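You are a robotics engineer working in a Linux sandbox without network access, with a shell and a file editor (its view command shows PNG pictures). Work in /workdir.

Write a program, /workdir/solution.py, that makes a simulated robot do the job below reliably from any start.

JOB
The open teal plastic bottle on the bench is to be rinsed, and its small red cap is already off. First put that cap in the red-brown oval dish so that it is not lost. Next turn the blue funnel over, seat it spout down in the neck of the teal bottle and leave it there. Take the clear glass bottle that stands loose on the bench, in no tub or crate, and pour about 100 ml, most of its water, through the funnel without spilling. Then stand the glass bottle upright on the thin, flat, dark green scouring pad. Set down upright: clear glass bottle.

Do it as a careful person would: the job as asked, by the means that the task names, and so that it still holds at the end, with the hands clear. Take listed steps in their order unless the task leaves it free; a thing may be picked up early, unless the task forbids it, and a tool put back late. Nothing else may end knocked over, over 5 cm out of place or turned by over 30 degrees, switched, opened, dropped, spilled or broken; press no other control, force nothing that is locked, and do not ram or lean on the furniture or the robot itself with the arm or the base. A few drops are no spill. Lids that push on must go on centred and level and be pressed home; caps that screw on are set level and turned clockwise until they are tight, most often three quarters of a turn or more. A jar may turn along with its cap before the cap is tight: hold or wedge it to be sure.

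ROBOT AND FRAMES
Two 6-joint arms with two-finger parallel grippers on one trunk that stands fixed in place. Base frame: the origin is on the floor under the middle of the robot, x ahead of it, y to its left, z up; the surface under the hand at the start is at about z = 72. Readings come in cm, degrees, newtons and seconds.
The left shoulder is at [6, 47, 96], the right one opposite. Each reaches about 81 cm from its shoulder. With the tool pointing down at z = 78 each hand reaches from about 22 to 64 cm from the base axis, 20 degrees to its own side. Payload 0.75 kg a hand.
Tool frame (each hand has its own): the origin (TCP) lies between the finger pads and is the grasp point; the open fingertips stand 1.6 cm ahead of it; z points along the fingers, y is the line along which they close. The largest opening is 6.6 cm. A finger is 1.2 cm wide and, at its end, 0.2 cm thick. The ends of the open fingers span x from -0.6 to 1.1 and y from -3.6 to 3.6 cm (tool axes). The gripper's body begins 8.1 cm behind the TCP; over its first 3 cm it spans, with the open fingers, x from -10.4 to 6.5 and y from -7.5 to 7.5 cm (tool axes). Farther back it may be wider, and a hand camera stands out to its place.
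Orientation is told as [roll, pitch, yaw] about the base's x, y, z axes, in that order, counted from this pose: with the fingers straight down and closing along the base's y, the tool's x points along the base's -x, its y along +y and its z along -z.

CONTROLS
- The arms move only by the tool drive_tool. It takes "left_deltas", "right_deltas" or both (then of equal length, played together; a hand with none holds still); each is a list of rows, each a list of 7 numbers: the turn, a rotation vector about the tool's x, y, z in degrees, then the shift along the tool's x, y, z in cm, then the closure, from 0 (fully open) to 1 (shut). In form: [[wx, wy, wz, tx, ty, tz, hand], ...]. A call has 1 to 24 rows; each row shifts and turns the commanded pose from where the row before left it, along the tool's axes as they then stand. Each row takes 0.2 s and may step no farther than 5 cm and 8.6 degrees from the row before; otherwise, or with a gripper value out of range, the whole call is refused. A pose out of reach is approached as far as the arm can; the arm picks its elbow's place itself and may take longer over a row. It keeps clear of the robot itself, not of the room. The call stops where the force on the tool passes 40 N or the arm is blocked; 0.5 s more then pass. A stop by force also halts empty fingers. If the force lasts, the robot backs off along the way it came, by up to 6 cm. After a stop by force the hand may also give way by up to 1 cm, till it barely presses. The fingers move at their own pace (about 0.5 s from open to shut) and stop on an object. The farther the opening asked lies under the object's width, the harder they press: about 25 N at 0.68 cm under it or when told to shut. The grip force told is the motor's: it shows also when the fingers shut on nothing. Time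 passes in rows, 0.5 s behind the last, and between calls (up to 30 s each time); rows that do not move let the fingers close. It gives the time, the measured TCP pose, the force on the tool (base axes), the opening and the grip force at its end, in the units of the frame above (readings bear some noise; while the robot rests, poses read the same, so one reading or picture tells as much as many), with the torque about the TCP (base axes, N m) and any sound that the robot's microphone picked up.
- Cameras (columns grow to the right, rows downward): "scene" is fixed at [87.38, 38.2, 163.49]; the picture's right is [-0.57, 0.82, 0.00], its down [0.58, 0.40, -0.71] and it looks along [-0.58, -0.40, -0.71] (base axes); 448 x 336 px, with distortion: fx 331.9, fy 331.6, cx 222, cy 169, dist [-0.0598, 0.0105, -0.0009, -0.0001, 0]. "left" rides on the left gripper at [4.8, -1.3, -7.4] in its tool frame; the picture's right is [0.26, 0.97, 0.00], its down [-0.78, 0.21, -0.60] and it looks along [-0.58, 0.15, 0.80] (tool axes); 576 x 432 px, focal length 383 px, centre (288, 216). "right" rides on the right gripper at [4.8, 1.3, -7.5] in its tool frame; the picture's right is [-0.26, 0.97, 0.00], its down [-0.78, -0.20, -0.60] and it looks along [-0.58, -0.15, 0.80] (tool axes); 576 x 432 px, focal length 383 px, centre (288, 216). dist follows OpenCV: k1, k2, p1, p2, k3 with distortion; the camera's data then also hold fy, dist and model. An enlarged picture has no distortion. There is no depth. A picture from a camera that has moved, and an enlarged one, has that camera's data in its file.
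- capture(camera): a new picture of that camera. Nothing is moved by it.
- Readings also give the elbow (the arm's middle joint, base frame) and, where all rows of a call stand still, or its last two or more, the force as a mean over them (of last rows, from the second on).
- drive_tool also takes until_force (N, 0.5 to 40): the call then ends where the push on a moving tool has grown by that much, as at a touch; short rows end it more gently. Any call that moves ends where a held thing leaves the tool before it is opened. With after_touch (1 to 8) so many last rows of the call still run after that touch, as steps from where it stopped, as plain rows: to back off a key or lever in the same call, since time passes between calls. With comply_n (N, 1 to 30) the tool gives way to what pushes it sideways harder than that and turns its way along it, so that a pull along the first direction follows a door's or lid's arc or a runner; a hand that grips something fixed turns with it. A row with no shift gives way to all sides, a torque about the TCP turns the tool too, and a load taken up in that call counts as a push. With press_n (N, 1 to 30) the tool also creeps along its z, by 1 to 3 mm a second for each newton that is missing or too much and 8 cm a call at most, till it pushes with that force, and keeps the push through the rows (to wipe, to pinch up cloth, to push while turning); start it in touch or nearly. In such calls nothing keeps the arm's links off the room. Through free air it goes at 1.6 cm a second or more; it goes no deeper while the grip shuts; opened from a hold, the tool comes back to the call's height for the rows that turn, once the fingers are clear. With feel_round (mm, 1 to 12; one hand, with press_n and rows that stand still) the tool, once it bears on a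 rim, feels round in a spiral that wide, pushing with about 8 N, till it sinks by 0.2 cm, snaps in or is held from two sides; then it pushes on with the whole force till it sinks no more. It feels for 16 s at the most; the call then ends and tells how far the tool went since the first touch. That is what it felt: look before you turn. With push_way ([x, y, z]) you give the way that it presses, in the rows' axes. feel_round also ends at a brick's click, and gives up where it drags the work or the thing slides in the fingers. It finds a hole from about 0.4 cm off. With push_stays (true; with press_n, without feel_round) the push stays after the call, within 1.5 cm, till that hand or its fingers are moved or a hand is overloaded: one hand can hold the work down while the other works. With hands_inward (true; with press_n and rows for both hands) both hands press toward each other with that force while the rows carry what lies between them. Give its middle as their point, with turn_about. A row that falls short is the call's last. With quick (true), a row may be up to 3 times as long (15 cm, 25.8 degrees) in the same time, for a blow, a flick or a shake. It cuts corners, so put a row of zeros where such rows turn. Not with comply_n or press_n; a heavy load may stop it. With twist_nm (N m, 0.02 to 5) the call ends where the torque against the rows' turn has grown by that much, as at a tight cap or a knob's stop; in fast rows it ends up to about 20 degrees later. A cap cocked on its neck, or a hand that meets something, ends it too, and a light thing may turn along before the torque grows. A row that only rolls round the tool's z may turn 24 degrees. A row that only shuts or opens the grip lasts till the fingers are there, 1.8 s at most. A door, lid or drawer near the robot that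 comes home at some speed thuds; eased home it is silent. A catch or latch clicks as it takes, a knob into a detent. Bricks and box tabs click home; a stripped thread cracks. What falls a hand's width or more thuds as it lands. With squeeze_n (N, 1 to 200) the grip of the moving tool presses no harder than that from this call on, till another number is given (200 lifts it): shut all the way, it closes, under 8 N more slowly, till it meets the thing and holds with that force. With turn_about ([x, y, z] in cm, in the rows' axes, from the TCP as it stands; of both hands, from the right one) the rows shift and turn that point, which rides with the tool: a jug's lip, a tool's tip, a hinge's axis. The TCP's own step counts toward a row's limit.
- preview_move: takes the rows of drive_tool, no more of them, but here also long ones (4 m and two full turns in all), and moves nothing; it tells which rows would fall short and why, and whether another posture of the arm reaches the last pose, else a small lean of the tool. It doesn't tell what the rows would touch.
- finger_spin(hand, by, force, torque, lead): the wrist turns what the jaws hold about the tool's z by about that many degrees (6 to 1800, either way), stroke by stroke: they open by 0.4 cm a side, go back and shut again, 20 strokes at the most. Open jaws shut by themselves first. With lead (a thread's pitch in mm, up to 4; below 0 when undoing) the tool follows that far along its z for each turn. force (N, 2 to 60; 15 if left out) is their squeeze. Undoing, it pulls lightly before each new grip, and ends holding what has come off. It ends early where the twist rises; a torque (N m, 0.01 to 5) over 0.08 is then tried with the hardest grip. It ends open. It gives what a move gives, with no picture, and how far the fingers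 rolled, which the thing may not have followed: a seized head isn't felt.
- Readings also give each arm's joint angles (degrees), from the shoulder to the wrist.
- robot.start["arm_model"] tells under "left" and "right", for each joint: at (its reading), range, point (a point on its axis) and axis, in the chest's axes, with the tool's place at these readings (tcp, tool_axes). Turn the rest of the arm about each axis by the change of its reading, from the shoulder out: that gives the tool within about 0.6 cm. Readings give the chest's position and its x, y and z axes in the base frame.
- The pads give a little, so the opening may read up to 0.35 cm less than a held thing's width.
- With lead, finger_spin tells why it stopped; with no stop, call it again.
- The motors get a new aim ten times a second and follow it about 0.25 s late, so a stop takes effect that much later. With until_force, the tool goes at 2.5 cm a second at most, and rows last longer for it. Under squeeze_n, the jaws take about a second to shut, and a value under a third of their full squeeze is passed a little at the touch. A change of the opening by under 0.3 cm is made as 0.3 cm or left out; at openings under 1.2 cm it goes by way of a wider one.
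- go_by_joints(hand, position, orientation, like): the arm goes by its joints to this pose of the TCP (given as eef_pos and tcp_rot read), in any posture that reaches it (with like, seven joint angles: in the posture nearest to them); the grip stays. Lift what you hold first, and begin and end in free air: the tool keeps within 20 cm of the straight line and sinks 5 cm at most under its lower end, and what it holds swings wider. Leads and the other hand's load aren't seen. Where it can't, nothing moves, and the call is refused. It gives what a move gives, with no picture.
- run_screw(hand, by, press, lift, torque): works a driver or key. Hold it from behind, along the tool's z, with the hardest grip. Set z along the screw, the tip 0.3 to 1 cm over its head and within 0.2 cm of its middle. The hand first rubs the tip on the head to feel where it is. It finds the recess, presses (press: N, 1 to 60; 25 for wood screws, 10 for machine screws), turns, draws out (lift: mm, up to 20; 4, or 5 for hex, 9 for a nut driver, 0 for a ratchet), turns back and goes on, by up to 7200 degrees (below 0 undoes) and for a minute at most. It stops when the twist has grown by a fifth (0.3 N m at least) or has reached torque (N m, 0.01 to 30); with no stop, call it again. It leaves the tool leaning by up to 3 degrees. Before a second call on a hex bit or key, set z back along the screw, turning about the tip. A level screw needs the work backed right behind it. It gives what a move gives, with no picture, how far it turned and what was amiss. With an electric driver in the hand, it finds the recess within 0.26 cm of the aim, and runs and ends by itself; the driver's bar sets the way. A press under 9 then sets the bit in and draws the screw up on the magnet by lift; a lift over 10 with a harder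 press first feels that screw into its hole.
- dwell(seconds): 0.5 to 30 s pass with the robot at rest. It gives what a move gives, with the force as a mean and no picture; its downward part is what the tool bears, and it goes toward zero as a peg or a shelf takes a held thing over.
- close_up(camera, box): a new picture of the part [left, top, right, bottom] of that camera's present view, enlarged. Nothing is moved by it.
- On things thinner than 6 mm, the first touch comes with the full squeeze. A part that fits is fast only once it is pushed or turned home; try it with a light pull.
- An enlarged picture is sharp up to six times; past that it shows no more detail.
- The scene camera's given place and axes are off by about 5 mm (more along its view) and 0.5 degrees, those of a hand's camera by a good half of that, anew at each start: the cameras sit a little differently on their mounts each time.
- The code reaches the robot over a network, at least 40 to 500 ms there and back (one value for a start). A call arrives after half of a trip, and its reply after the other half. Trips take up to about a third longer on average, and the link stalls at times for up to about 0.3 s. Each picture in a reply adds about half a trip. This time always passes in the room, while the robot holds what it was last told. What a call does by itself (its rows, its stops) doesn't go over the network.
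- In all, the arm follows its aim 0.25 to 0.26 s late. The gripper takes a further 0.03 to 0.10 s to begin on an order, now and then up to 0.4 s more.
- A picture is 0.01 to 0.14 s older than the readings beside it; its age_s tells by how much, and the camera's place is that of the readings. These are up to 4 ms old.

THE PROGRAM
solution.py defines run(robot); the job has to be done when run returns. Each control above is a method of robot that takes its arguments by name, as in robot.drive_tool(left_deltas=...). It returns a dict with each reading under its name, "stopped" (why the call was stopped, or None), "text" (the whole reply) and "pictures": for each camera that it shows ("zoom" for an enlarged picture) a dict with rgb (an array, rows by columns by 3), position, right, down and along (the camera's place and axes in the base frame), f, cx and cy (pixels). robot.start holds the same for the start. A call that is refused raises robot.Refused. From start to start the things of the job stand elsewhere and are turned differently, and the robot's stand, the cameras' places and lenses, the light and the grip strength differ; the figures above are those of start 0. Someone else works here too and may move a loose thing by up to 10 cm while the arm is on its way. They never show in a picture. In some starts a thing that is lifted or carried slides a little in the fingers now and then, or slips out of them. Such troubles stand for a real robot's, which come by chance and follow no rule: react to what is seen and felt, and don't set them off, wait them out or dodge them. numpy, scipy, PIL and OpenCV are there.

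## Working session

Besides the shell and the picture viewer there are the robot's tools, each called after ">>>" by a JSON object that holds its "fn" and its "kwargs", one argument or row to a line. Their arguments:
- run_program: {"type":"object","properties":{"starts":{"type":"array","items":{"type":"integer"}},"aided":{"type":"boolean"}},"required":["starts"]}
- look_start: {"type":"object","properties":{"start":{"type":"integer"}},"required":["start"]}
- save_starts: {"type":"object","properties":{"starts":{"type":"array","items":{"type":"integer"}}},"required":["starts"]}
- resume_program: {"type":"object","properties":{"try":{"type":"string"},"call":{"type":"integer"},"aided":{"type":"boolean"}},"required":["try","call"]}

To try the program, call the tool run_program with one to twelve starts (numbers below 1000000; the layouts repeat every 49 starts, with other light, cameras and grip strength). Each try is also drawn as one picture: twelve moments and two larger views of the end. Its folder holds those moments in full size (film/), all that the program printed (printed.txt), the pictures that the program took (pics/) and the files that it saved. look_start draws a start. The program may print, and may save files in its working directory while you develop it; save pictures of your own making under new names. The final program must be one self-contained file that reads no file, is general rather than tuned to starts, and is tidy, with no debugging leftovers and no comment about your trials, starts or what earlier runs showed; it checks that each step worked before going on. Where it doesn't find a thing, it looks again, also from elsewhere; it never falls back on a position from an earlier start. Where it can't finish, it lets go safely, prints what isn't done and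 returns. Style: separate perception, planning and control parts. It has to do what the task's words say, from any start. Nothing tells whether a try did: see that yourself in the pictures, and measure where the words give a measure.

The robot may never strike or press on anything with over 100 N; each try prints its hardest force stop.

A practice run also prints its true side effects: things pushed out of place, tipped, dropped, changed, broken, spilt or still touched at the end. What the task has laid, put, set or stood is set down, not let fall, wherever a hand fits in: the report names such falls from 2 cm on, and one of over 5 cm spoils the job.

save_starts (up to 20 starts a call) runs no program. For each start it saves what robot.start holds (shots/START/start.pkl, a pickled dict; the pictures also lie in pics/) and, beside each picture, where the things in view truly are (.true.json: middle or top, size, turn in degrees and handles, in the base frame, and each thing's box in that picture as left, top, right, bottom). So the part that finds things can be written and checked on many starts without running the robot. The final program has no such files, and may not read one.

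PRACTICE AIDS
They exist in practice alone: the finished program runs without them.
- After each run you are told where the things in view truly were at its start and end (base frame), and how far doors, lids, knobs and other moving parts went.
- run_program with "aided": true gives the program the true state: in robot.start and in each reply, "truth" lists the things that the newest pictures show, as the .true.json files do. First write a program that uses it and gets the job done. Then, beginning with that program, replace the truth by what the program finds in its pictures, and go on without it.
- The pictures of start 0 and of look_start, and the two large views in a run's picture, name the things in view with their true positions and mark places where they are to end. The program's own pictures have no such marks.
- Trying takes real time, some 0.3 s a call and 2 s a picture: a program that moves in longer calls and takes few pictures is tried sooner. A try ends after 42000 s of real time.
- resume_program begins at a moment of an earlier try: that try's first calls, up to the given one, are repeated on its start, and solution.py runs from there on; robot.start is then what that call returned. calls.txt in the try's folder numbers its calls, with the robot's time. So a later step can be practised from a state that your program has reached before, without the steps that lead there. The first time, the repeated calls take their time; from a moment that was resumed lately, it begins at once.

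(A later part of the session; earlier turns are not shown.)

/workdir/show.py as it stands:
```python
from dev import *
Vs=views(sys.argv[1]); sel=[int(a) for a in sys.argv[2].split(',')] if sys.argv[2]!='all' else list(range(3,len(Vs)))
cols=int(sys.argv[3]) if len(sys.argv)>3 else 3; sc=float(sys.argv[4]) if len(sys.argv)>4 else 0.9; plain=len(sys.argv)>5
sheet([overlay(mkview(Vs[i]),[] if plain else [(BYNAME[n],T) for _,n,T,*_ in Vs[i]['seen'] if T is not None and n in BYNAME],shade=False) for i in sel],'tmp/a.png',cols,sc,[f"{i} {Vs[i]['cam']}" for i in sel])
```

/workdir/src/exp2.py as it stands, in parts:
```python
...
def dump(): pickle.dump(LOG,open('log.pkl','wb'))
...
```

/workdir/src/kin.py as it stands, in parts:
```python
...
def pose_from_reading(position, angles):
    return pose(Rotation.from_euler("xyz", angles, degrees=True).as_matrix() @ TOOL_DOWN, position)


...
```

```bash
cd /workdir && cat runs/018_start16/trace.txt | tail -n +17 | cut -c1-170
```

```text
[4s c5] inspect left oval dish
  plan left (array([ 62.,  35.,  66., -10.,  91., 138.]), array([13.2,  9.3, 19.2, 13.4, 17.1])) 0.1s
  v6 c7 left spot oval dish: [33.62 19.29 72.99] ax [-0.05 -0.04  1.  ] sup 0.85 vis 0.94 err [ 1.62 -0.21]
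[12s c7] pick left red cap    
[12s c7] inspect left red cap
  plan left (array([ 74.,  31.,  72., -15.,  77.,  92.]), array([19.2,  8.2, 18.8, 10.3, 18.9])) 0.1s
  v7 c9 left spot funnel: [57.   22.87 73.91] ax [-0.06 -0.    1.  ] sup 0.88 vis 1.00 err [ 2.18 -0.76]
  v7 c9 left spot oval dish: [32.78 17.94 73.97] ax [-0.01  0.02  1.  ] sup 0.82 vis 0.69 err [ 0.78 -1.56]
  v7 c9 left spot red cap: [38.26  4.34 72.81] ax [ 0.01 -0.01  1.  ] sup 0.97 vis 1.00 err [ 1.26 -0.66]
  plan left (array([53., 44., 65.,  0., 72., 98.]), array([ 5.3, 18.1, 10.8, 16.8, 16. ])) 0.2s
[18s c10] close_in left red cap  
  v8 c12 left track red cap: [37.58  5.01 71.24] ax [-0.02  0.01  1.  ] sup 0.99 vis 1.00 
  v9 c15 left track red cap: [37.19  4.62 71.66] ax [-0.03 -0.01  1.  ] sup 1.00 vis 1.00 
  v10 c30 left track red cap: [37.24  4.07 78.09] ax [-0.03  0.02  1.  ] sup 1.00 vis 0.59 
  plan left (array([ 45.,  18., 108.,  -1.,  54., 106.]), array([13.8, 28.6, 10.3, 13.3, 13.3])) 0.1s
  v11 c32 left track oval dish: [32.53 19.25 72.43] ax [-0.    0.02  1.  ] sup 0.93 vis 0.28 
[48s c35] let_go left  
cap in dish <<run_path>.Sighting object at 0x7efdc3981950>
[55s c42] seat_funnel
[55s c42] pick left funnel    
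[55s c42] inspect left funnel
  plan left (array([ 43.,  16.,  90., -14.,  67.,  63.]), array([11.6, 25. , 22.3, 25.4, 16.3])) 0.1s
  v13 c44 left spot funnel: [56.41 23.84 72.46] ax [-0.03 -0.03  1.  ] sup 0.69 vis 1.00 err [1.59 0.21]
  plan left (array([ 54.,  53.,  90., -88.,  79., 142.]), array([ 3. , 28.7,  5. , 11.3, 16.8])) 0.1s
[62s c45] close_in left funnel  
  v14 c47 left track funnel: [54.65 20.62 72.33] ax [-0.02  0.01  1.  ] sup 0.91 vis 0.39 
  v15 c49 left track funnel: [54.67 20.52 72.3 ] ax [-0.03  0.02  1.  ] sup 0.95 vis 0.43 
  v16 c51 left track funnel: [54.62 20.69 72.1 ] ax [-0.02  0.01  1.  ] sup 0.87 vis 0.46 
  v17 c60 left track funnel: [55.62 20.07 79.83] ax [-0.02  0.02  1.  ] sup 0.56 vis 0.19 
[78s c60] carry_to left right  teal bottle   
  plan left (array([  59.,   42.,   70., -109.,   70.,  -63.]), array([23.7, 14.1, 22.4, 22. , 16.9])) 0.1s
  v18 c64 left track funnel: [ 52.04   3.95 116.44] ax [-0.01 -0.03 -1.  ] sup 0.93 vis 0.18 
  plan right (array([ 21.,  26.,  46.,  37.,  91., -63.]), array([20.7, 14. , 40.4, 33.9, 26.8])) 0.0s
  v19 c66 right track funnel: [ 54.57   5.58 115.32] ax [-0.2  -0.   -0.98] sup 0.80 vis 1.00 
  v19 c66 right track teal bottle: [50.67  4.41 72.4 ] ax [ 0.01 -0.02  1.  ] sup 1.00 vis 0.35 
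  v20 c67 scene track funnel: [ 55.81   5.96 114.54] ax [-0.19 -0.02 -0.98] sup 0.83 vis 1.00 
  v20 c67 scene track teal bottle: [52.56  4.32 72.25] ax [ 0.01 -0.01  1.  ] sup 0.78 vis 0.71 
  v21 c70 right track funnel: [ 53.41   3.56 111.95] ax [-0.2  -0.01 -0.98] sup 0.70 vis 1.00 
  v21 c70 right track teal bottle: [50.45  3.78 72.81] ax [ 0.02 -0.03  1.  ] sup 1.00 vis 0.33 
  v22 c71 scene track funnel: [ 54.71   4.23 111.22] ax [-0.18 -0.02 -0.98] sup 0.83 vis 1.00 
  v22 c71 scene track teal bottle: [51.96  3.56 71.79] ax [0.01 0.01 1.  ] sup 0.83 vis 0.66 
offset [-0.01 -0.12 -2.55] 10.68336693884985
  v23 c77 right track funnel: [ 51.46   3.09 112.37] ax [-0.01  0.04 -1.  ] sup 0.77 vis 1.00 
  v23 c77 right track teal bottle: [50.47  3.44 72.96] ax [ 0.01 -0.03  1.  ] sup 1.00 vis 0.33 
  v24 c78 scene track funnel: [ 52.64   3.59 111.61] ax [-0.01  0.02 -1.  ] sup 0.89 vis 1.00 
  v24 c78 scene track teal bottle: [52.31  3.97 71.97] ax [ 0.01 -0.    1.  ] sup 0.84 vis 0.62 
offset [-0.41 -0.19 -2.88] 0.9607901691608209
  v25 c81 right track funnel: [ 51.1    3.13 112.36] ax [-0.02  0.02 -1.  ] sup 0.77 vis 1.00 
  v25 c81 right track teal bottle: [50.42  3.47 72.95] ax [ 0.02 -0.03  1.  ] sup 1.00 vis 0.33 
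  v26 c82 scene track funnel: [ 52.28   3.59 111.59] ax [-0.01  0.01 -1.  ] sup 0.89 vis 1.00 
  v26 c82 scene track teal bottle: [51.13  2.88 70.45] ax [-0.01 -0.02  1.  ] sup 0.85 vis 0.62 
offset [-0.02 -0.06 -2.81] 0.1722605548312405
  v27 c91 right track funnel: [ 51.04   2.91 109.29] ax [-0.02  0.03 -1.  ] sup 0.76 vis 1.00 
  v27 c91 right track teal bottle: [50.44  3.3  72.95] ax [ 0.02 -0.02  1.  ] sup 0.84 vis 0.33 
  v28 c92 scene track funnel: [ 52.39   3.68 108.56] ax [-0.    0.01 -1.  ] sup 0.90 vis 1.00 
  v28 c92 scene track teal bottle: [50.85  2.56 70.65] ax [0.02 0.01 1.  ] sup 0.78 vis 0.69 
offset [0.03 0.07 0.35]
[120s c92] let_go left        
  v29 c99 right track funnel: [ 50.67   2.92 105.97] ax [ 0.04  0.06 -1.  ] sup 0.79 vis 1.00 
  v29 c99 right track teal bottle: [50.64  4.44 72.45] ax [ 0.01 -0.03  1.  ] sup 0.91 vis 0.34 
  v30 c100 scene track funnel: [ 51.52   3.02 104.66] ax [ 0.03  0.02 -1.  ] sup 0.76 vis 1.00 
  v30 c100 scene track teal bottle: [51.62  3.29 71.56] ax [0.02 0.02 1.  ] sup 0.72 vis 0.80 
seated (array([-0.24, -0.01,  3.39]), array([ 0.04,  0.06, -1.  ]))
[146s c100] rest left
  plan left (array([  0.,  -8.,  80.,   0., 108.,   0.]), array([38.9, 46. , 42.5, 36.5, 11.3])) 0.0s
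[156s c102] pour
[156s c102] pick right glass bottle    
[156s c102] inspect right glass bottle
  plan right (array([ -4.,  15.,  91.,  15.,  75., -98.]), array([11. , 46. , 22.3, 29.4,  8.5])) 0.1s
  v31 c104 right spot teal bottle: [51.14  4.57 74.44] ax [ 0.01 -0.02  1.  ] sup 0.67 vis 0.75 err [-0.56  1.57]
  v31 c104 right spot glass bottle: [ 50.28 -30.97  73.06] ax [ 0.01 -0.04  1.  ] sup 0.78 vis 1.00 err [-0.22  1.23]
  v31 c104 right spot oval dish: [30.25 30.1  72.44] ax [-0.01 -0.09  1.  ] sup 0.82 vis 0.72 err [-1.75 10.6 ]
  v31 c104 right spot scouring pad: [ 65.1  -13.22  74.19] ax [ 0.05 -0.03  1.  ] sup 0.98 vis 0.76 err [-1.    0.48]
  plan right (array([ -18.,   45.,  103.,   73.,   77., -148.]), array([32.3, 46. ,  5.1, 22.5,  8. ])) 0.1s
[163s c105] close_in right glass bottle  
  v32 c107 right track glass bottle: [ 52.31 -32.53  73.75] ax [-0.03 -0.03  1.  ] sup 0.79 vis 1.00 
  v33 c110 right track glass bottle: [ 52.3  -32.33  73.68] ax [-0.03 -0.04  1.  ] sup 0.78 vis 0.79 
  v34 c112 right track glass bottle: [ 52.24 -32.33  73.56] ax [-0.03 -0.05  1.  ] sup 0.71 vis 0.66 
  v35 c125 right track glass bottle: [ 52.4  -32.44  81.41] ax [-0.04 -0.05  1.  ] sup 0.78 vis 0.46 
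  v36 c126 right track glass bottle: [ 52.36 -32.24  81.4 ] ax [-0.03 -0.04  1.  ] sup 0.76 vis 0.47 
  v37 c127 right track glass bottle: [ 52.38 -32.45  81.4 ] ax [-0.04 -0.04  1.  ] sup 0.72 vis 0.46 
upright 129.3842211597833
[185s c127] carry_to right left  funnel   
  plan right (array([  41.,   14.,   72.,  139.,  -31., -137.]), array([ 7.9, 46. , 37.5, 36.6, 23.8])) 0.1s
  v38 c130 right track glass bottle: [ 56.8  -11.78 106.17] ax [0.06 0.03 1.  ] sup 0.81 vis 0.50 
  plan left (array([53.,  0., 70., -5., 70.,  8.]), array([16.5, 18.9, 47.1, 39. , 18.3])) 0.0s
  v39 c132 left track glass bottle: [ 55.62 -11.67 106.82] ax [0.03 0.01 1.  ] sup 0.63 vis 1.00 
  v39 c132 left track funnel: [ 52.05   3.28 105.4 ] ax [ 0.09  0.03 -1.  ] sup 0.81 vis 0.81 
  v40 c133 scene track glass bottle: [ 55.8  -11.27 106.79] ax [0.05 0.03 1.  ] sup 0.84 vis 1.00 
  v40 c133 scene track funnel: [ 51.38   2.88 104.52] ax [ 0.03  0.02 -1.  ] sup 0.77 vis 1.00 
  v41 c138 right track glass bottle: [ 62.08 -15.05 104.78] ax [-0.24  0.66  0.71] sup 0.79 vis 0.53 
water 45 (array([ 0.01, -0.63,  0.78]), np.float64(7.039999999999999)) 164.01253737679724
  v42 c141 right track glass bottle: [ 61.54 -16.97 104.48] ax [-0.3   0.81  0.5 ] sup 0.81 vis 0.52 
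water 60 (array([ 0.  , -0.82,  0.57]), np.float64(5.779999999999999)) 181.46056124377094
  v43 c143 left track glass bottle: NONE
  v43 c143 left track funnel: [ 52.16   3.37 105.33] ax [ 0.09  0.02 -1.  ] sup 0.83 vis 0.78 
  v44 c144 scene track glass bottle: [ 57.32 -19.38 104.19] ax [-0.3   0.88  0.36] sup 0.51 vis 1.00 
  v44 c144 scene track funnel: [ 51.16   2.72 104.32] ax [ 0.03  0.01 -1.  ] sup 0.77 vis 1.00 
lip [-0.68 -1.67  7.38]
  v45 c146 right track glass bottle: [ 61.6  -17.51 104.75] ax [-0.33  0.88  0.35] sup 0.81 vis 0.52 
water 70 (array([ 0.  , -0.91,  0.43]), np.float64(4.85)) 197.1309711417733
  v46 c148 left track glass bottle: NONE
  v46 c148 left track funnel: [ 52.18   3.28 105.33] ax [ 0.09  0.04 -0.99] sup 0.79 vis 0.79 
  v47 c149 scene track glass bottle: [ 59.68 -18.26 105.83] ax [-0.35  0.91  0.21] sup 0.47 vis 1.00 
  v47 c149 scene track funnel: [ 51.66   3.2  104.84] ax [ 0.04  0.02 -1.  ] sup 0.78 vis 1.00 
lip [-0.09 -0.5   4.94]
  v48 c151 right track glass bottle: [ 60.96 -18.41 106.41] ax [-0.34  0.92  0.19] sup 0.91 vis 0.48 
water 78 (array([-0.01, -0.98,  0.19]), np.float64(1.58)) 135.33531193590468
  v49 c153 right track glass bottle: [ 63.12 -18.24 105.47] ax [-0.34  0.92  0.2 ] sup 0.97 vis 0.46 
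water t=217.7 tilt 78.0 read 78.5 line 78.5 -0.05 left 139.4
  v50 c155 right track glass bottle: [ 63.39 -18.05 106.18] ax [-0.34  0.92  0.19] sup 0.93 vis 0.46 
water t=218.7 tilt 79.2 read 79.2 line 79.2 -0.04 left 139.1
  v51 c157 right track glass bottle: [ 63.4  -18.13 106.08] ax [-0.34  0.93  0.18] sup 0.93 vis 0.46 
water t=219.7 tilt 80.4 read 79.8 line 79.8 -0.01 left 140.9
  v52 c159 right track glass bottle: [ 63.46 -18.31 106.65] ax [-0.33  0.93  0.14] sup 0.99 vis 0.46 
water t=220.9 tilt 81.6 read 82.0 line 82.0 0.02 left 141.4
  v53 c161 right track glass bottle: [ 63.5  -18.3  106.88] ax [-0.34  0.93  0.13] sup 0.97 vis 0.46 
water t=221.9 tilt 82.8 read 82.5 line 81.6 0.17 left 152.5
  v54 c163 right track glass bottle: [ 63.52 -18.21 107.39] ax [-0.34  0.93  0.1 ] sup 0.97 vis 0.46 
water t=223.0 tilt 84.0 read 84.4 line 84.4 0.12 left 149.3
  v55 c165 right track glass bottle: [ 63.51 -18.32 107.48] ax [-0.34  0.94  0.08] sup 0.97 vis 0.46 
water t=224.0 tilt 85.2 read 85.3 line 84.3 0.14 left 150.6
  v56 c167 right track glass bottle: [ 63.44 -18.4  107.61] ax [-0.34  0.94  0.06] sup 0.96 vis 0.47 
water t=225.0 tilt 86.4 read 86.5 line 85.5 0.14 left 151.0
  v57 c169 right track glass bottle: [ 63.45 -18.37 108.24] ax [-0.34  0.94  0.04] sup 0.95 vis 0.46 
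water t=226.0 tilt 87.6 read 87.6 line 85.6 0.22 left 157.8
  v58 c171 right track glass bottle: [ 63.45 -18.46 108.92] ax [-0.34  0.94  0.02] sup 0.97 vis 0.46 
water t=227.0 tilt 88.8 read 88.6 line 87.6 0.10 left 150.9
  v59 c173 right track glass bottle: [ 63.5  -18.37 109.47] ax [-0.34  0.94  0.  ] sup 0.97 vis 0.46 
water t=228.2 tilt 90.0 read 89.9 line 89.9 0.10 left 154.3
  v60 c175 right track glass bottle: [ 63.48 -18.35 109.71] ax [-0.34  0.94 -0.02] sup 0.96 vis 0.46 
water t=229.2 tilt 91.2 read 91.3 line 93.3 -0.08 left 144.2
  v61 c177 right track glass bottle: [ 63.45 -18.33 109.7 ] ax [-0.34  0.94 -0.02] sup 0.96 vis 0.46 
water t=230.2 tilt 91.2 read 91.4 line 91.4 -0.16 left 134.5
  v62 c179 right track glass bottle: [ 63.36 -18.13 109.47] ax [-0.34  0.94 -0.02] sup 0.96 vis 0.46 
water t=231.2 tilt 91.2 read 91.3 line 92.3 -0.37 left 117.8
  v63 c181 right track glass bottle: [ 63.5  -18.27 109.49] ax [-0.35  0.94 -0.02] sup 0.99 vis 0.46 
water t=232.4 tilt 91.2 read 91.2 line 91.2 -0.40 left 113.3
  v64 c183 right track glass bottle: [ 63.42 -18.43 109.76] ax [-0.34  0.94 -0.04] sup 0.93 vis 0.46 
water t=233.4 tilt 92.4 read 92.3 line 91.3 -0.50 left 104.8
  v65 c185 right track glass bottle: [ 63.39 -18.25 110.1 ] ax [-0.34  0.94 -0.04] sup 1.00 vis 0.46 
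water t=234.4 tilt 92.4 read 92.5 line 94.5 -0.52 left 108.8
  v66 c187 right track glass bottle: [ 63.44 -18.1  110.46] ax [-0.34  0.94 -0.05] sup 0.92 vis 0.46 
water t=235.4 tilt 93.5 read 93.1 line 95.1 -0.70 left 95.4
  v67 c189 right track glass bottle: [ 63.39 -18.16 110.61] ax [-0.34  0.94 -0.07] sup 0.99 vis 0.46 
water t=236.4 tilt 93.5 read 93.9 line 94.9 -0.83 left 84.7
  v68 c191 right track glass bottle: [ 63.34 -18.13 110.55] ax [-0.35  0.94 -0.05] sup 0.95 vis 0.46 
water t=237.4 tilt 93.5 read 93.0 line 93.0 -0.99 left 68.4
  v69 c194 right track glass bottle: [ 63.38 -18.36 108.73] ax [-0.34  0.94  0.08] sup 0.95 vis 0.46 
water 85.49850728677944 (array([ 0.01, -0.99,  0.13]), np.float64(0.08000000000000007)) 70.38834526200803
  v70 c197 right track glass bottle: [ 63.33 -18.34 106.34] ax [-0.33  0.93  0.18] sup 0.95 vis 0.46 
water 80 (array([-0.  , -0.98,  0.21]), np.float64(0.6199999999999992)) 71.4510877796536
  v71 c200 right track glass bottle: [ 63.1  -17.21 103.95] ax [-0.32  0.88  0.34] sup 0.92 vis 0.46 
water 70 (array([-0.  , -0.92,  0.39]), np.float64(1.6999999999999993)) 74.17742202711749
[256s c204] stand_glass
[256s c204] rest left
  plan left (array([  0.,  -8.,  80.,   0., 108.,   0.]), array([39. , 46. , 42.5, 36.5, 11.3])) 0.0s
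[260s c205] carry_to right left  scouring pad   
  plan right (array([  23.,   51.,   67.,  103.,   26., -115.]), array([11.3, 46. ,  7.8, 26.6, 10.5])) 0.0s
  v72 c207 right track glass bottle: [ 66.71 -12.49  80.1 ] ax [-0.    0.01  1.  ] sup 1.00 vis 0.42 
  plan left (array([ 57.,  38.,  72., -29.,  37.,  46.]), array([ 4. , 14.2, 16.8, 20.9, 16.4])) 0.0s
  v73 c210 left track glass bottle: [ 64.65 -12.93  80.4 ] ax [-0.05  0.02  1.  ] sup 0.86 vis 1.00 
  v73 c210 left track scouring pad: [ 66.43 -14.8   72.64] ax [-0.05  0.06  1.  ] sup 0.97 vis 1.00 
  v74 c211 scene track glass bottle: [ 65.33 -11.94  77.97] ax [0.04 0.01 1.  ] sup 0.82 vis 1.00 
  v74 c211 scene track scouring pad: [ 68.15 -10.04  75.07] ax [-0.11 -0.06  0.99] sup 0.74 vis 1.00 
  v75 c214 left track glass bottle: [ 66.05 -14.22  76.98] ax [-0.04  0.    1.  ] sup 0.74 vis 1.00 
  v75 c214 left track scouring pad: [ 66.35 -14.75  72.66] ax [-0.05  0.06  1.  ] sup 0.95 vis 1.00 
  v76 c215 scene track glass bottle: [ 66.47 -13.53  74.08] ax [ 0.02 -0.02  1.  ] sup 0.89 vis 1.00 
  v76 c215 scene track scouring pad: [68.6  -9.15 76.08] ax [-0.13 -0.07  0.99] sup 0.71 vis 1.00 
foot [0.35 0.24 3.29]
STOP 217 stopped in row 3 (right hand): the force on the tool changed by as much as was asked; the commanded pose now lies on the row's line, as far along as the tool got
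foot [-0.11 -0.02  0.62]
[277s c217] let_go right    
  v77 c222 right track glass bottle: [ 67.71 -14.54  73.63] ax [-0.02 -0.02  1.  ] sup 1.00 vis 0.66 
[285s c222] rest left
  plan left (array([  0.,  -8.,  80.,   0., 108.,   0.]), array([39. , 46. , 42.5, 36.5, 11.3])) 0.0s
[291s c224] rest right
  plan right (array([  0.,  -8.,  80.,   0., 108.,   0.]), array([45. , 46. , 42.5, 36.5, 26.8])) 0.0s
```

View /workdir/runs/018_start16/film.png

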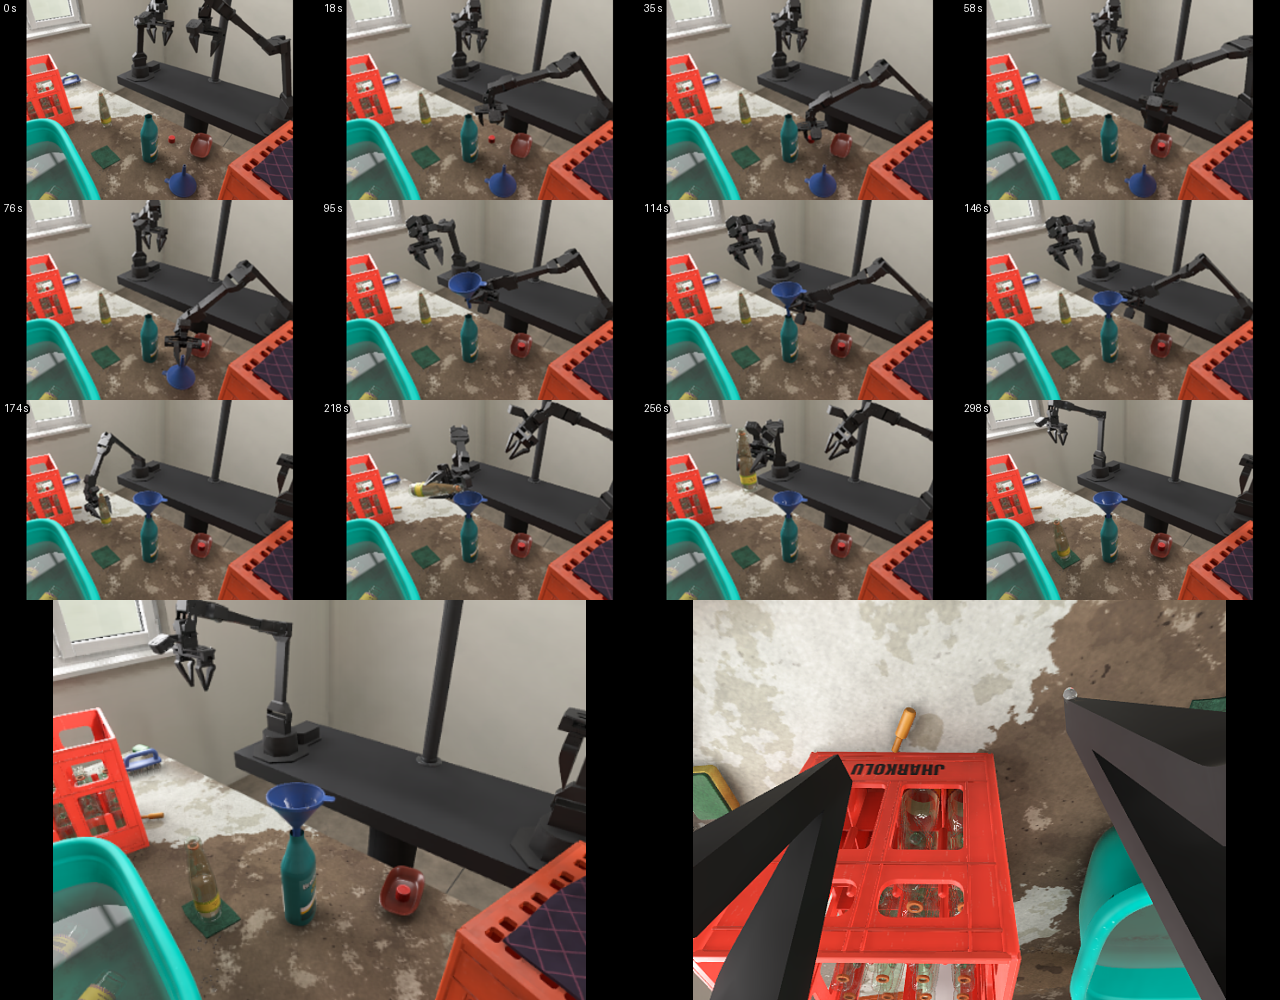

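```bash
cd /workdir && python show.py 018 37,41,42,45,48,68,71,43,44,46,47,17 4 0.8
```

```text
(no output)
```

View /workdir/tmp/a.png

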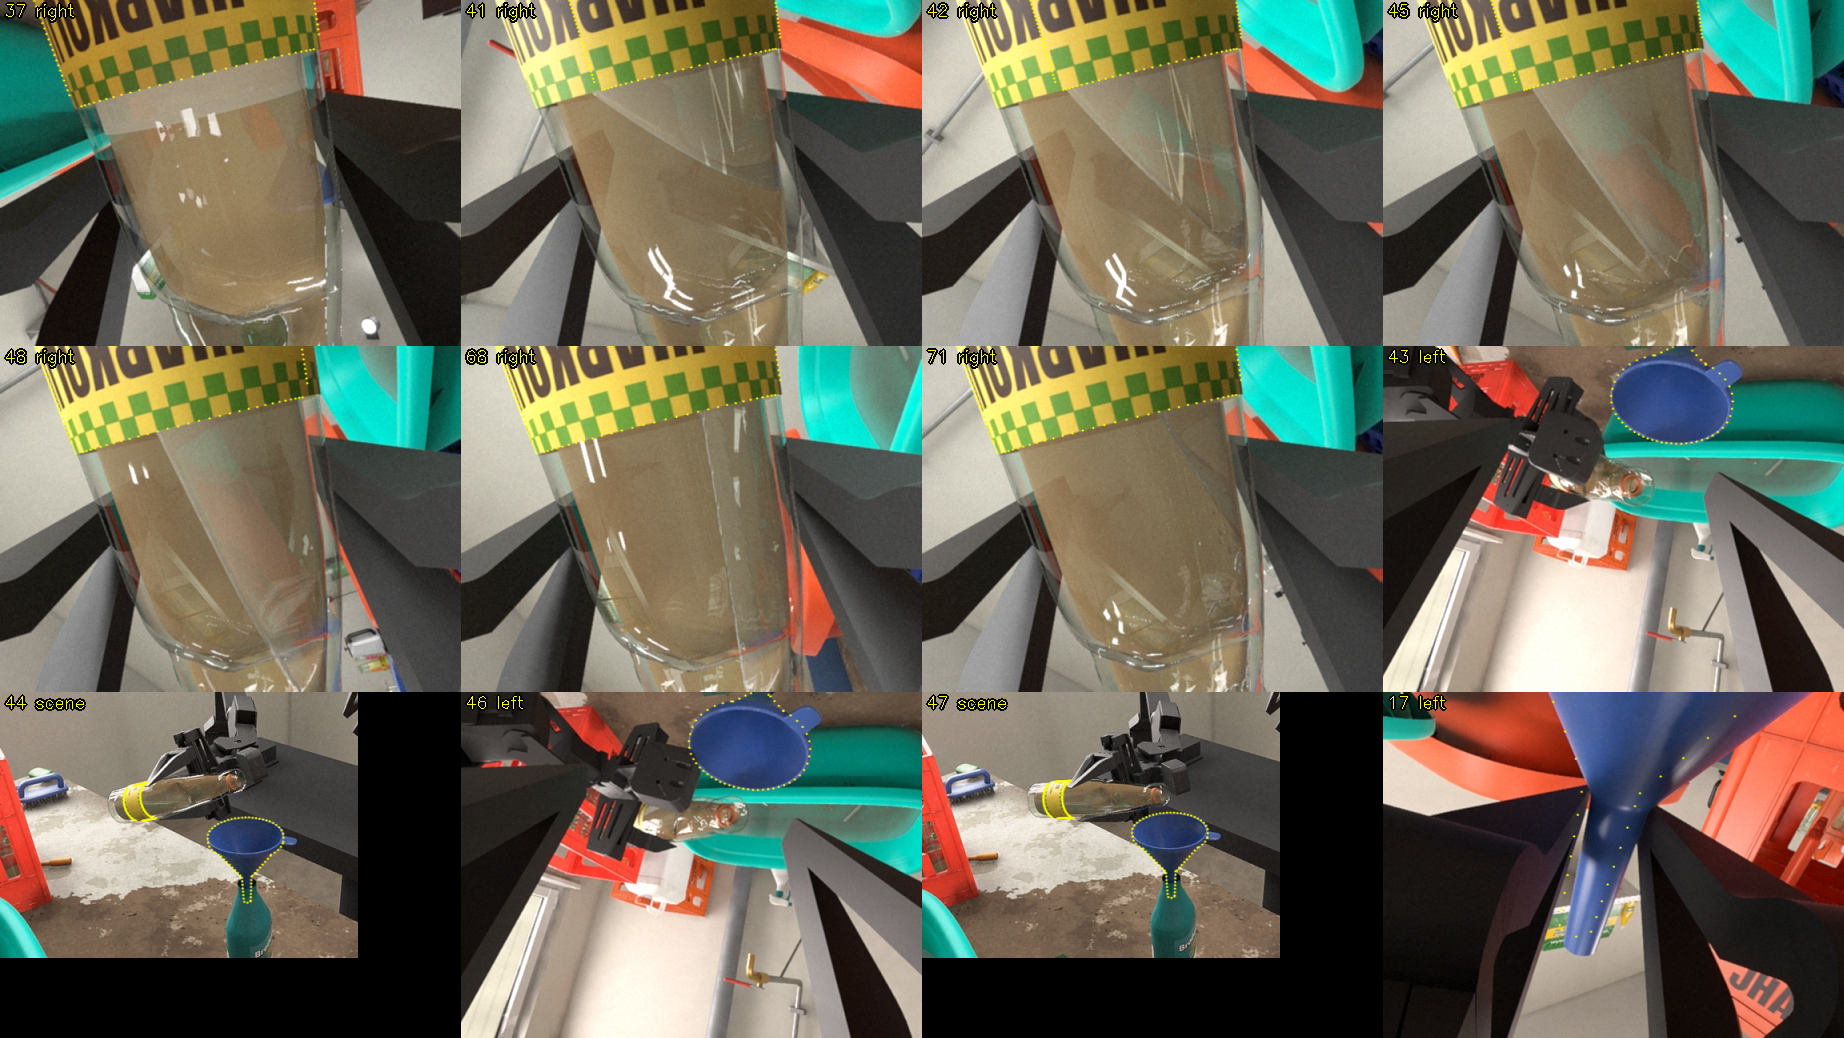

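```bash
cd /workdir && sed -n 148,156p runs/018_start16/calls.txt | cut -c1-200; cat > src/e7.py <<'E'
import pickle
PLAN = PLANHERE
def run(robot):
    s = robot.start; LOG = []
    ahead = np.array([-np.sin(np.radians(20)), 0, np.cos(np.radians(20))])
    state = {}
    def drive(rows):
        state['r'] = robot.drive_tool(right_deltas=[[float(a) for a in r] for r in rows])
    def snap(tag):
        r = state['r']; p = robot.capture(camera='right')
        LOG.append(dict(tag=tag, cam='right', pic=p['pictures']['right'], T=pose_from_reading(r['right_eef_pos'], r['right_tcp_rot']), gap=r['right_finger_gap'], time=r['time']))
    drive([[0, 0, 0, *(-1.0 * ahead), 1]] * 13); drive([[0] * 6 + [1]] * 5)
    tilt = 78.0; snap(tilt)
    for goal, wait, look in PLAN:
        n = max(1, int(np.ceil(abs(goal - tilt) / 4)))
        drive([[*(-(goal - tilt) / n * ahead), 0, 0, 0, 1]] * n + [[0] * 6 + [1]] * wait); tilt = goal
        if look: snap(tilt)
    pickle.dump(LOG, open('log.pkl', 'wb'))
E
cat > exp.sh <<'E'
#!/bin/sh
cd /workdir; cat src/kin.py > solution.py; sed "s/PLANHERE/$2/" src/$1.py >> solution.py; python -m py_compile solution.py
E
chmod +x exp.sh; ./exp.sh e7 "[(t,2,1) for t in (80,82,84,86,88,90)]+[(80,8,1),(70,8,1),(45,8,1)]"
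```

```text
148 214.3 s capture
149 214.5 s close_up
150 216.5 s drive_tool
151 216.5 s capture
152 217.7 s drive_tool
153 217.8 s capture
154 218.7 s drive_tool
155 218.8 s capture
156 219.7 s drive_tool
```

>>> {"fn": "resume_program", "kwargs": {
  "try": "runs/018_start16",
  "call": 152
}}

```text
start 16: the program ran to its end; ended at 240 s after 21 calls; force stops 0; side effects: loose bottle tipped; spilled 5 ml or g; loose bottle is still touched; something was spilt; picture: runs/019_start16/film.png
truly, at the start (base frame, cm): lid middle [37.0, 5.0, 73.4], turned -90.0 degrees; soap dish middle [32.0, 19.5, 73.5], turned 15.0 degrees; funnel middle [55.2, 22.7, 78.2], turned -68.0 degrees; thick bleach bottle middle [51.7, 3.0, 85.1], turned -157.0 degrees; dirty bottle middle [50.5, -32.2, 83.4], turned 0.0 degrees; scouring pad middle [66.1, -13.7, 72.3], its own corners [[62.5, -6.5, 72.3], [60.7, -18.9, 72.3], [69.4, -20.7, 72.5], [71.1, -8.3, 72.3]], 100% lying open
truly, at the end (base frame, cm): lid middle [32.3, 19.9, 73.8], turned -73.0 degrees; soap dish middle [32.0, 19.5, 73.5], turned 15.0 degrees; funnel middle [51.3, 3.9, 99.0], turned 113.0 degrees; thick bleach bottle middle [51.7, 3.0, 85.1], turned -157.0 degrees; dirty bottle middle [46.7, -12.1, 107.7], turned -57.0 degrees; scouring pad middle [66.1, -13.7, 72.3], its own corners [[62.5, -6.5, 72.3], [60.7, -18.9, 72.3], [69.4, -20.7, 72.5], [71.1, -8.3, 72.3]], 100% lying open
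```

```bash
cd /workdir && ./exp.sh e7 "[(t,2,1) for t in (84,88,90,92,92,92,92,92,92,92,92,92,92,92,92)]+[(85,8,1),(80,8,1),(70,8,1)]"
```

```text
(no output)
```

>>> {"fn": "resume_program", "kwargs": {
  "try": "runs/018_start16",
  "call": 152
}}

```text
start 16: the program ran to its end; ended at 250 s after 39 calls; force stops 0; side effects: loose bottle tipped; spilled 63 ml or g; loose bottle is still touched; something was spilt; picture: runs/020_start16/film.png
truly, at the start (base frame, cm): lid middle [37.0, 5.0, 73.4], turned -90.0 degrees; soap dish middle [32.0, 19.5, 73.5], turned 15.0 degrees; funnel middle [55.2, 22.7, 78.2], turned -68.0 degrees; thick bleach bottle middle [51.7, 3.0, 85.1], turned -157.0 degrees; dirty bottle middle [50.5, -32.2, 83.4], turned 0.0 degrees; scouring pad middle [66.1, -13.7, 72.3], its own corners [[62.5, -6.5, 72.3], [60.7, -18.9, 72.3], [69.4, -20.7, 72.5], [71.1, -8.3, 72.3]], 100% lying open
truly, at the end (base frame, cm): lid middle [32.3, 19.9, 73.8], turned -73.0 degrees; soap dish middle [32.0, 19.5, 73.5], turned 15.0 degrees; funnel middle [51.3, 3.9, 99.0], turned 113.0 degrees; thick bleach bottle middle [51.7, 3.0, 85.1], turned -157.0 degrees; dirty bottle middle [46.3, -11.7, 107.1], turned -46.0 degrees; scouring pad middle [66.1, -13.7, 72.3], its own corners [[62.5, -6.5, 72.3], [60.7, -18.9, 72.3], [69.4, -20.7, 72.5], [71.1, -8.3, 72.3]], 100% lying open
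```

```bash
cd /workdir && ./exp.sh e7 "[(t,2,1) for t in (84,88,90,92,92,94,94,94,94,94,94,94,94)]+[(88,8,1),(85,8,1),(80,8,1)]"
```

```text
(no output)
```

>>> {"fn": "resume_program", "kwargs": {
  "try": "runs/018_start16",
  "call": 152
}}

```text
start 16: the program ran to its end; ended at 247 s after 35 calls; force stops 0; side effects: loose bottle tipped; spilled 85 ml or g; loose bottle is still touched; something was spilt; picture: runs/021_start16/film.png
truly, at the start (base frame, cm): lid middle [37.0, 5.0, 73.4], turned -90.0 degrees; soap dish middle [32.0, 19.5, 73.5], turned 15.0 degrees; funnel middle [55.2, 22.7, 78.2], turned -68.0 degrees; thick bleach bottle middle [51.7, 3.0, 85.1], turned -157.0 degrees; dirty bottle middle [50.5, -32.2, 83.4], turned 0.0 degrees; scouring pad middle [66.1, -13.7, 72.3], its own corners [[62.5, -6.5, 72.3], [60.7, -18.9, 72.3], [69.4, -20.7, 72.5], [71.1, -8.3, 72.3]], 100% lying open
truly, at the end (base frame, cm): lid middle [32.3, 19.9, 73.8], turned -73.0 degrees; soap dish middle [32.0, 19.5, 73.5], turned 15.0 degrees; funnel middle [51.3, 3.9, 99.0], turned 113.0 degrees; thick bleach bottle middle [51.7, 3.0, 85.1], turned -157.0 degrees; dirty bottle middle [46.2, -11.6, 106.9], turned -28.0 degrees; scouring pad middle [66.1, -13.7, 72.3], its own corners [[62.5, -6.5, 72.3], [60.7, -18.9, 72.3], [69.4, -20.7, 72.5], [71.1, -8.3, 72.3]], 100% lying open
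```

```bash
cd /workdir && ./exp.sh e7 "[(t,2,1) for t in (84,88,90,92,92,94,94,96,96,96,96,96,96)]+[(90,8,1),(88,8,1),(85,8,1)]"
```

```text
(no output)
```

>>> {"fn": "resume_program", "kwargs": {
  "try": "runs/018_start16",
  "call": 152
}}

```text
start 16: the program ran to its end; ended at 247 s after 35 calls; force stops 0; side effects: loose bottle tipped; spilled 84 ml or g; loose bottle is still touched; something was spilt; picture: runs/022_start16/film.png
truly, at the start (base frame, cm): lid middle [37.0, 5.0, 73.4], turned -90.0 degrees; soap dish middle [32.0, 19.5, 73.5], turned 15.0 degrees; funnel middle [55.2, 22.7, 78.2], turned -68.0 degrees; thick bleach bottle middle [51.7, 3.0, 85.1], turned -157.0 degrees; dirty bottle middle [50.5, -32.2, 83.4], turned 0.0 degrees; scouring pad middle [66.1, -13.7, 72.3], its own corners [[62.5, -6.5, 72.3], [60.7, -18.9, 72.3], [69.4, -20.7, 72.5], [71.1, -8.3, 72.3]], 100% lying open
truly, at the end (base frame, cm): lid middle [32.3, 19.9, 73.8], turned -73.0 degrees; soap dish middle [32.0, 19.5, 73.5], turned 15.0 degrees; funnel middle [51.3, 3.9, 99.0], turned 113.0 degrees; thick bleach bottle middle [51.7, 3.0, 85.1], turned -157.0 degrees; dirty bottle middle [46.2, -11.7, 107.2], turned -7.0 degrees; scouring pad middle [66.1, -13.7, 72.3], its own corners [[62.5, -6.5, 72.3], [60.7, -18.9, 72.3], [69.4, -20.7, 72.5], [71.1, -8.3, 72.3]], 100% lying open
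```

```bash
cd /workdir && ./exp.sh e7 "[(t,2,1) for t in (88,92,96,100,100,100,100,104,108)]+[(120,20,1),(90,8,1)]"
```

```text
(no output)
```

>>> {"fn": "resume_program", "kwargs": {
  "try": "runs/018_start16",
  "call": 152
}}

```text
start 16: the program ran to its end; ended at 244 s after 25 calls; force stops 0; side effects: loose bottle tipped; spilled 74 ml or g; loose bottle is still touched; something was spilt; picture: runs/023_start16/film.png
truly, at the start (base frame, cm): lid middle [37.0, 5.0, 73.4], turned -90.0 degrees; soap dish middle [32.0, 19.5, 73.5], turned 15.0 degrees; funnel middle [55.2, 22.7, 78.2], turned -68.0 degrees; thick bleach bottle middle [51.7, 3.0, 85.1], turned -157.0 degrees; dirty bottle middle [50.5, -32.2, 83.4], turned 0.0 degrees; scouring pad middle [66.1, -13.7, 72.3], its own corners [[62.5, -6.5, 72.3], [60.7, -18.9, 72.3], [69.4, -20.7, 72.5], [71.1, -8.3, 72.3]], 100% lying open
truly, at the end (base frame, cm): lid middle [32.3, 19.9, 73.8], turned -73.0 degrees; soap dish middle [32.0, 19.5, 73.5], turned 15.0 degrees; funnel middle [51.3, 3.9, 99.0], turned 113.0 degrees; thick bleach bottle middle [51.7, 3.0, 85.1], turned -157.0 degrees; dirty bottle middle [46.4, -11.5, 106.4], turned 36.0 degrees; scouring pad middle [66.1, -13.7, 72.3], its own corners [[62.5, -6.5, 72.3], [60.7, -18.9, 72.3], [69.4, -20.7, 72.5], [71.1, -8.3, 72.3]], 100% lying open
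```

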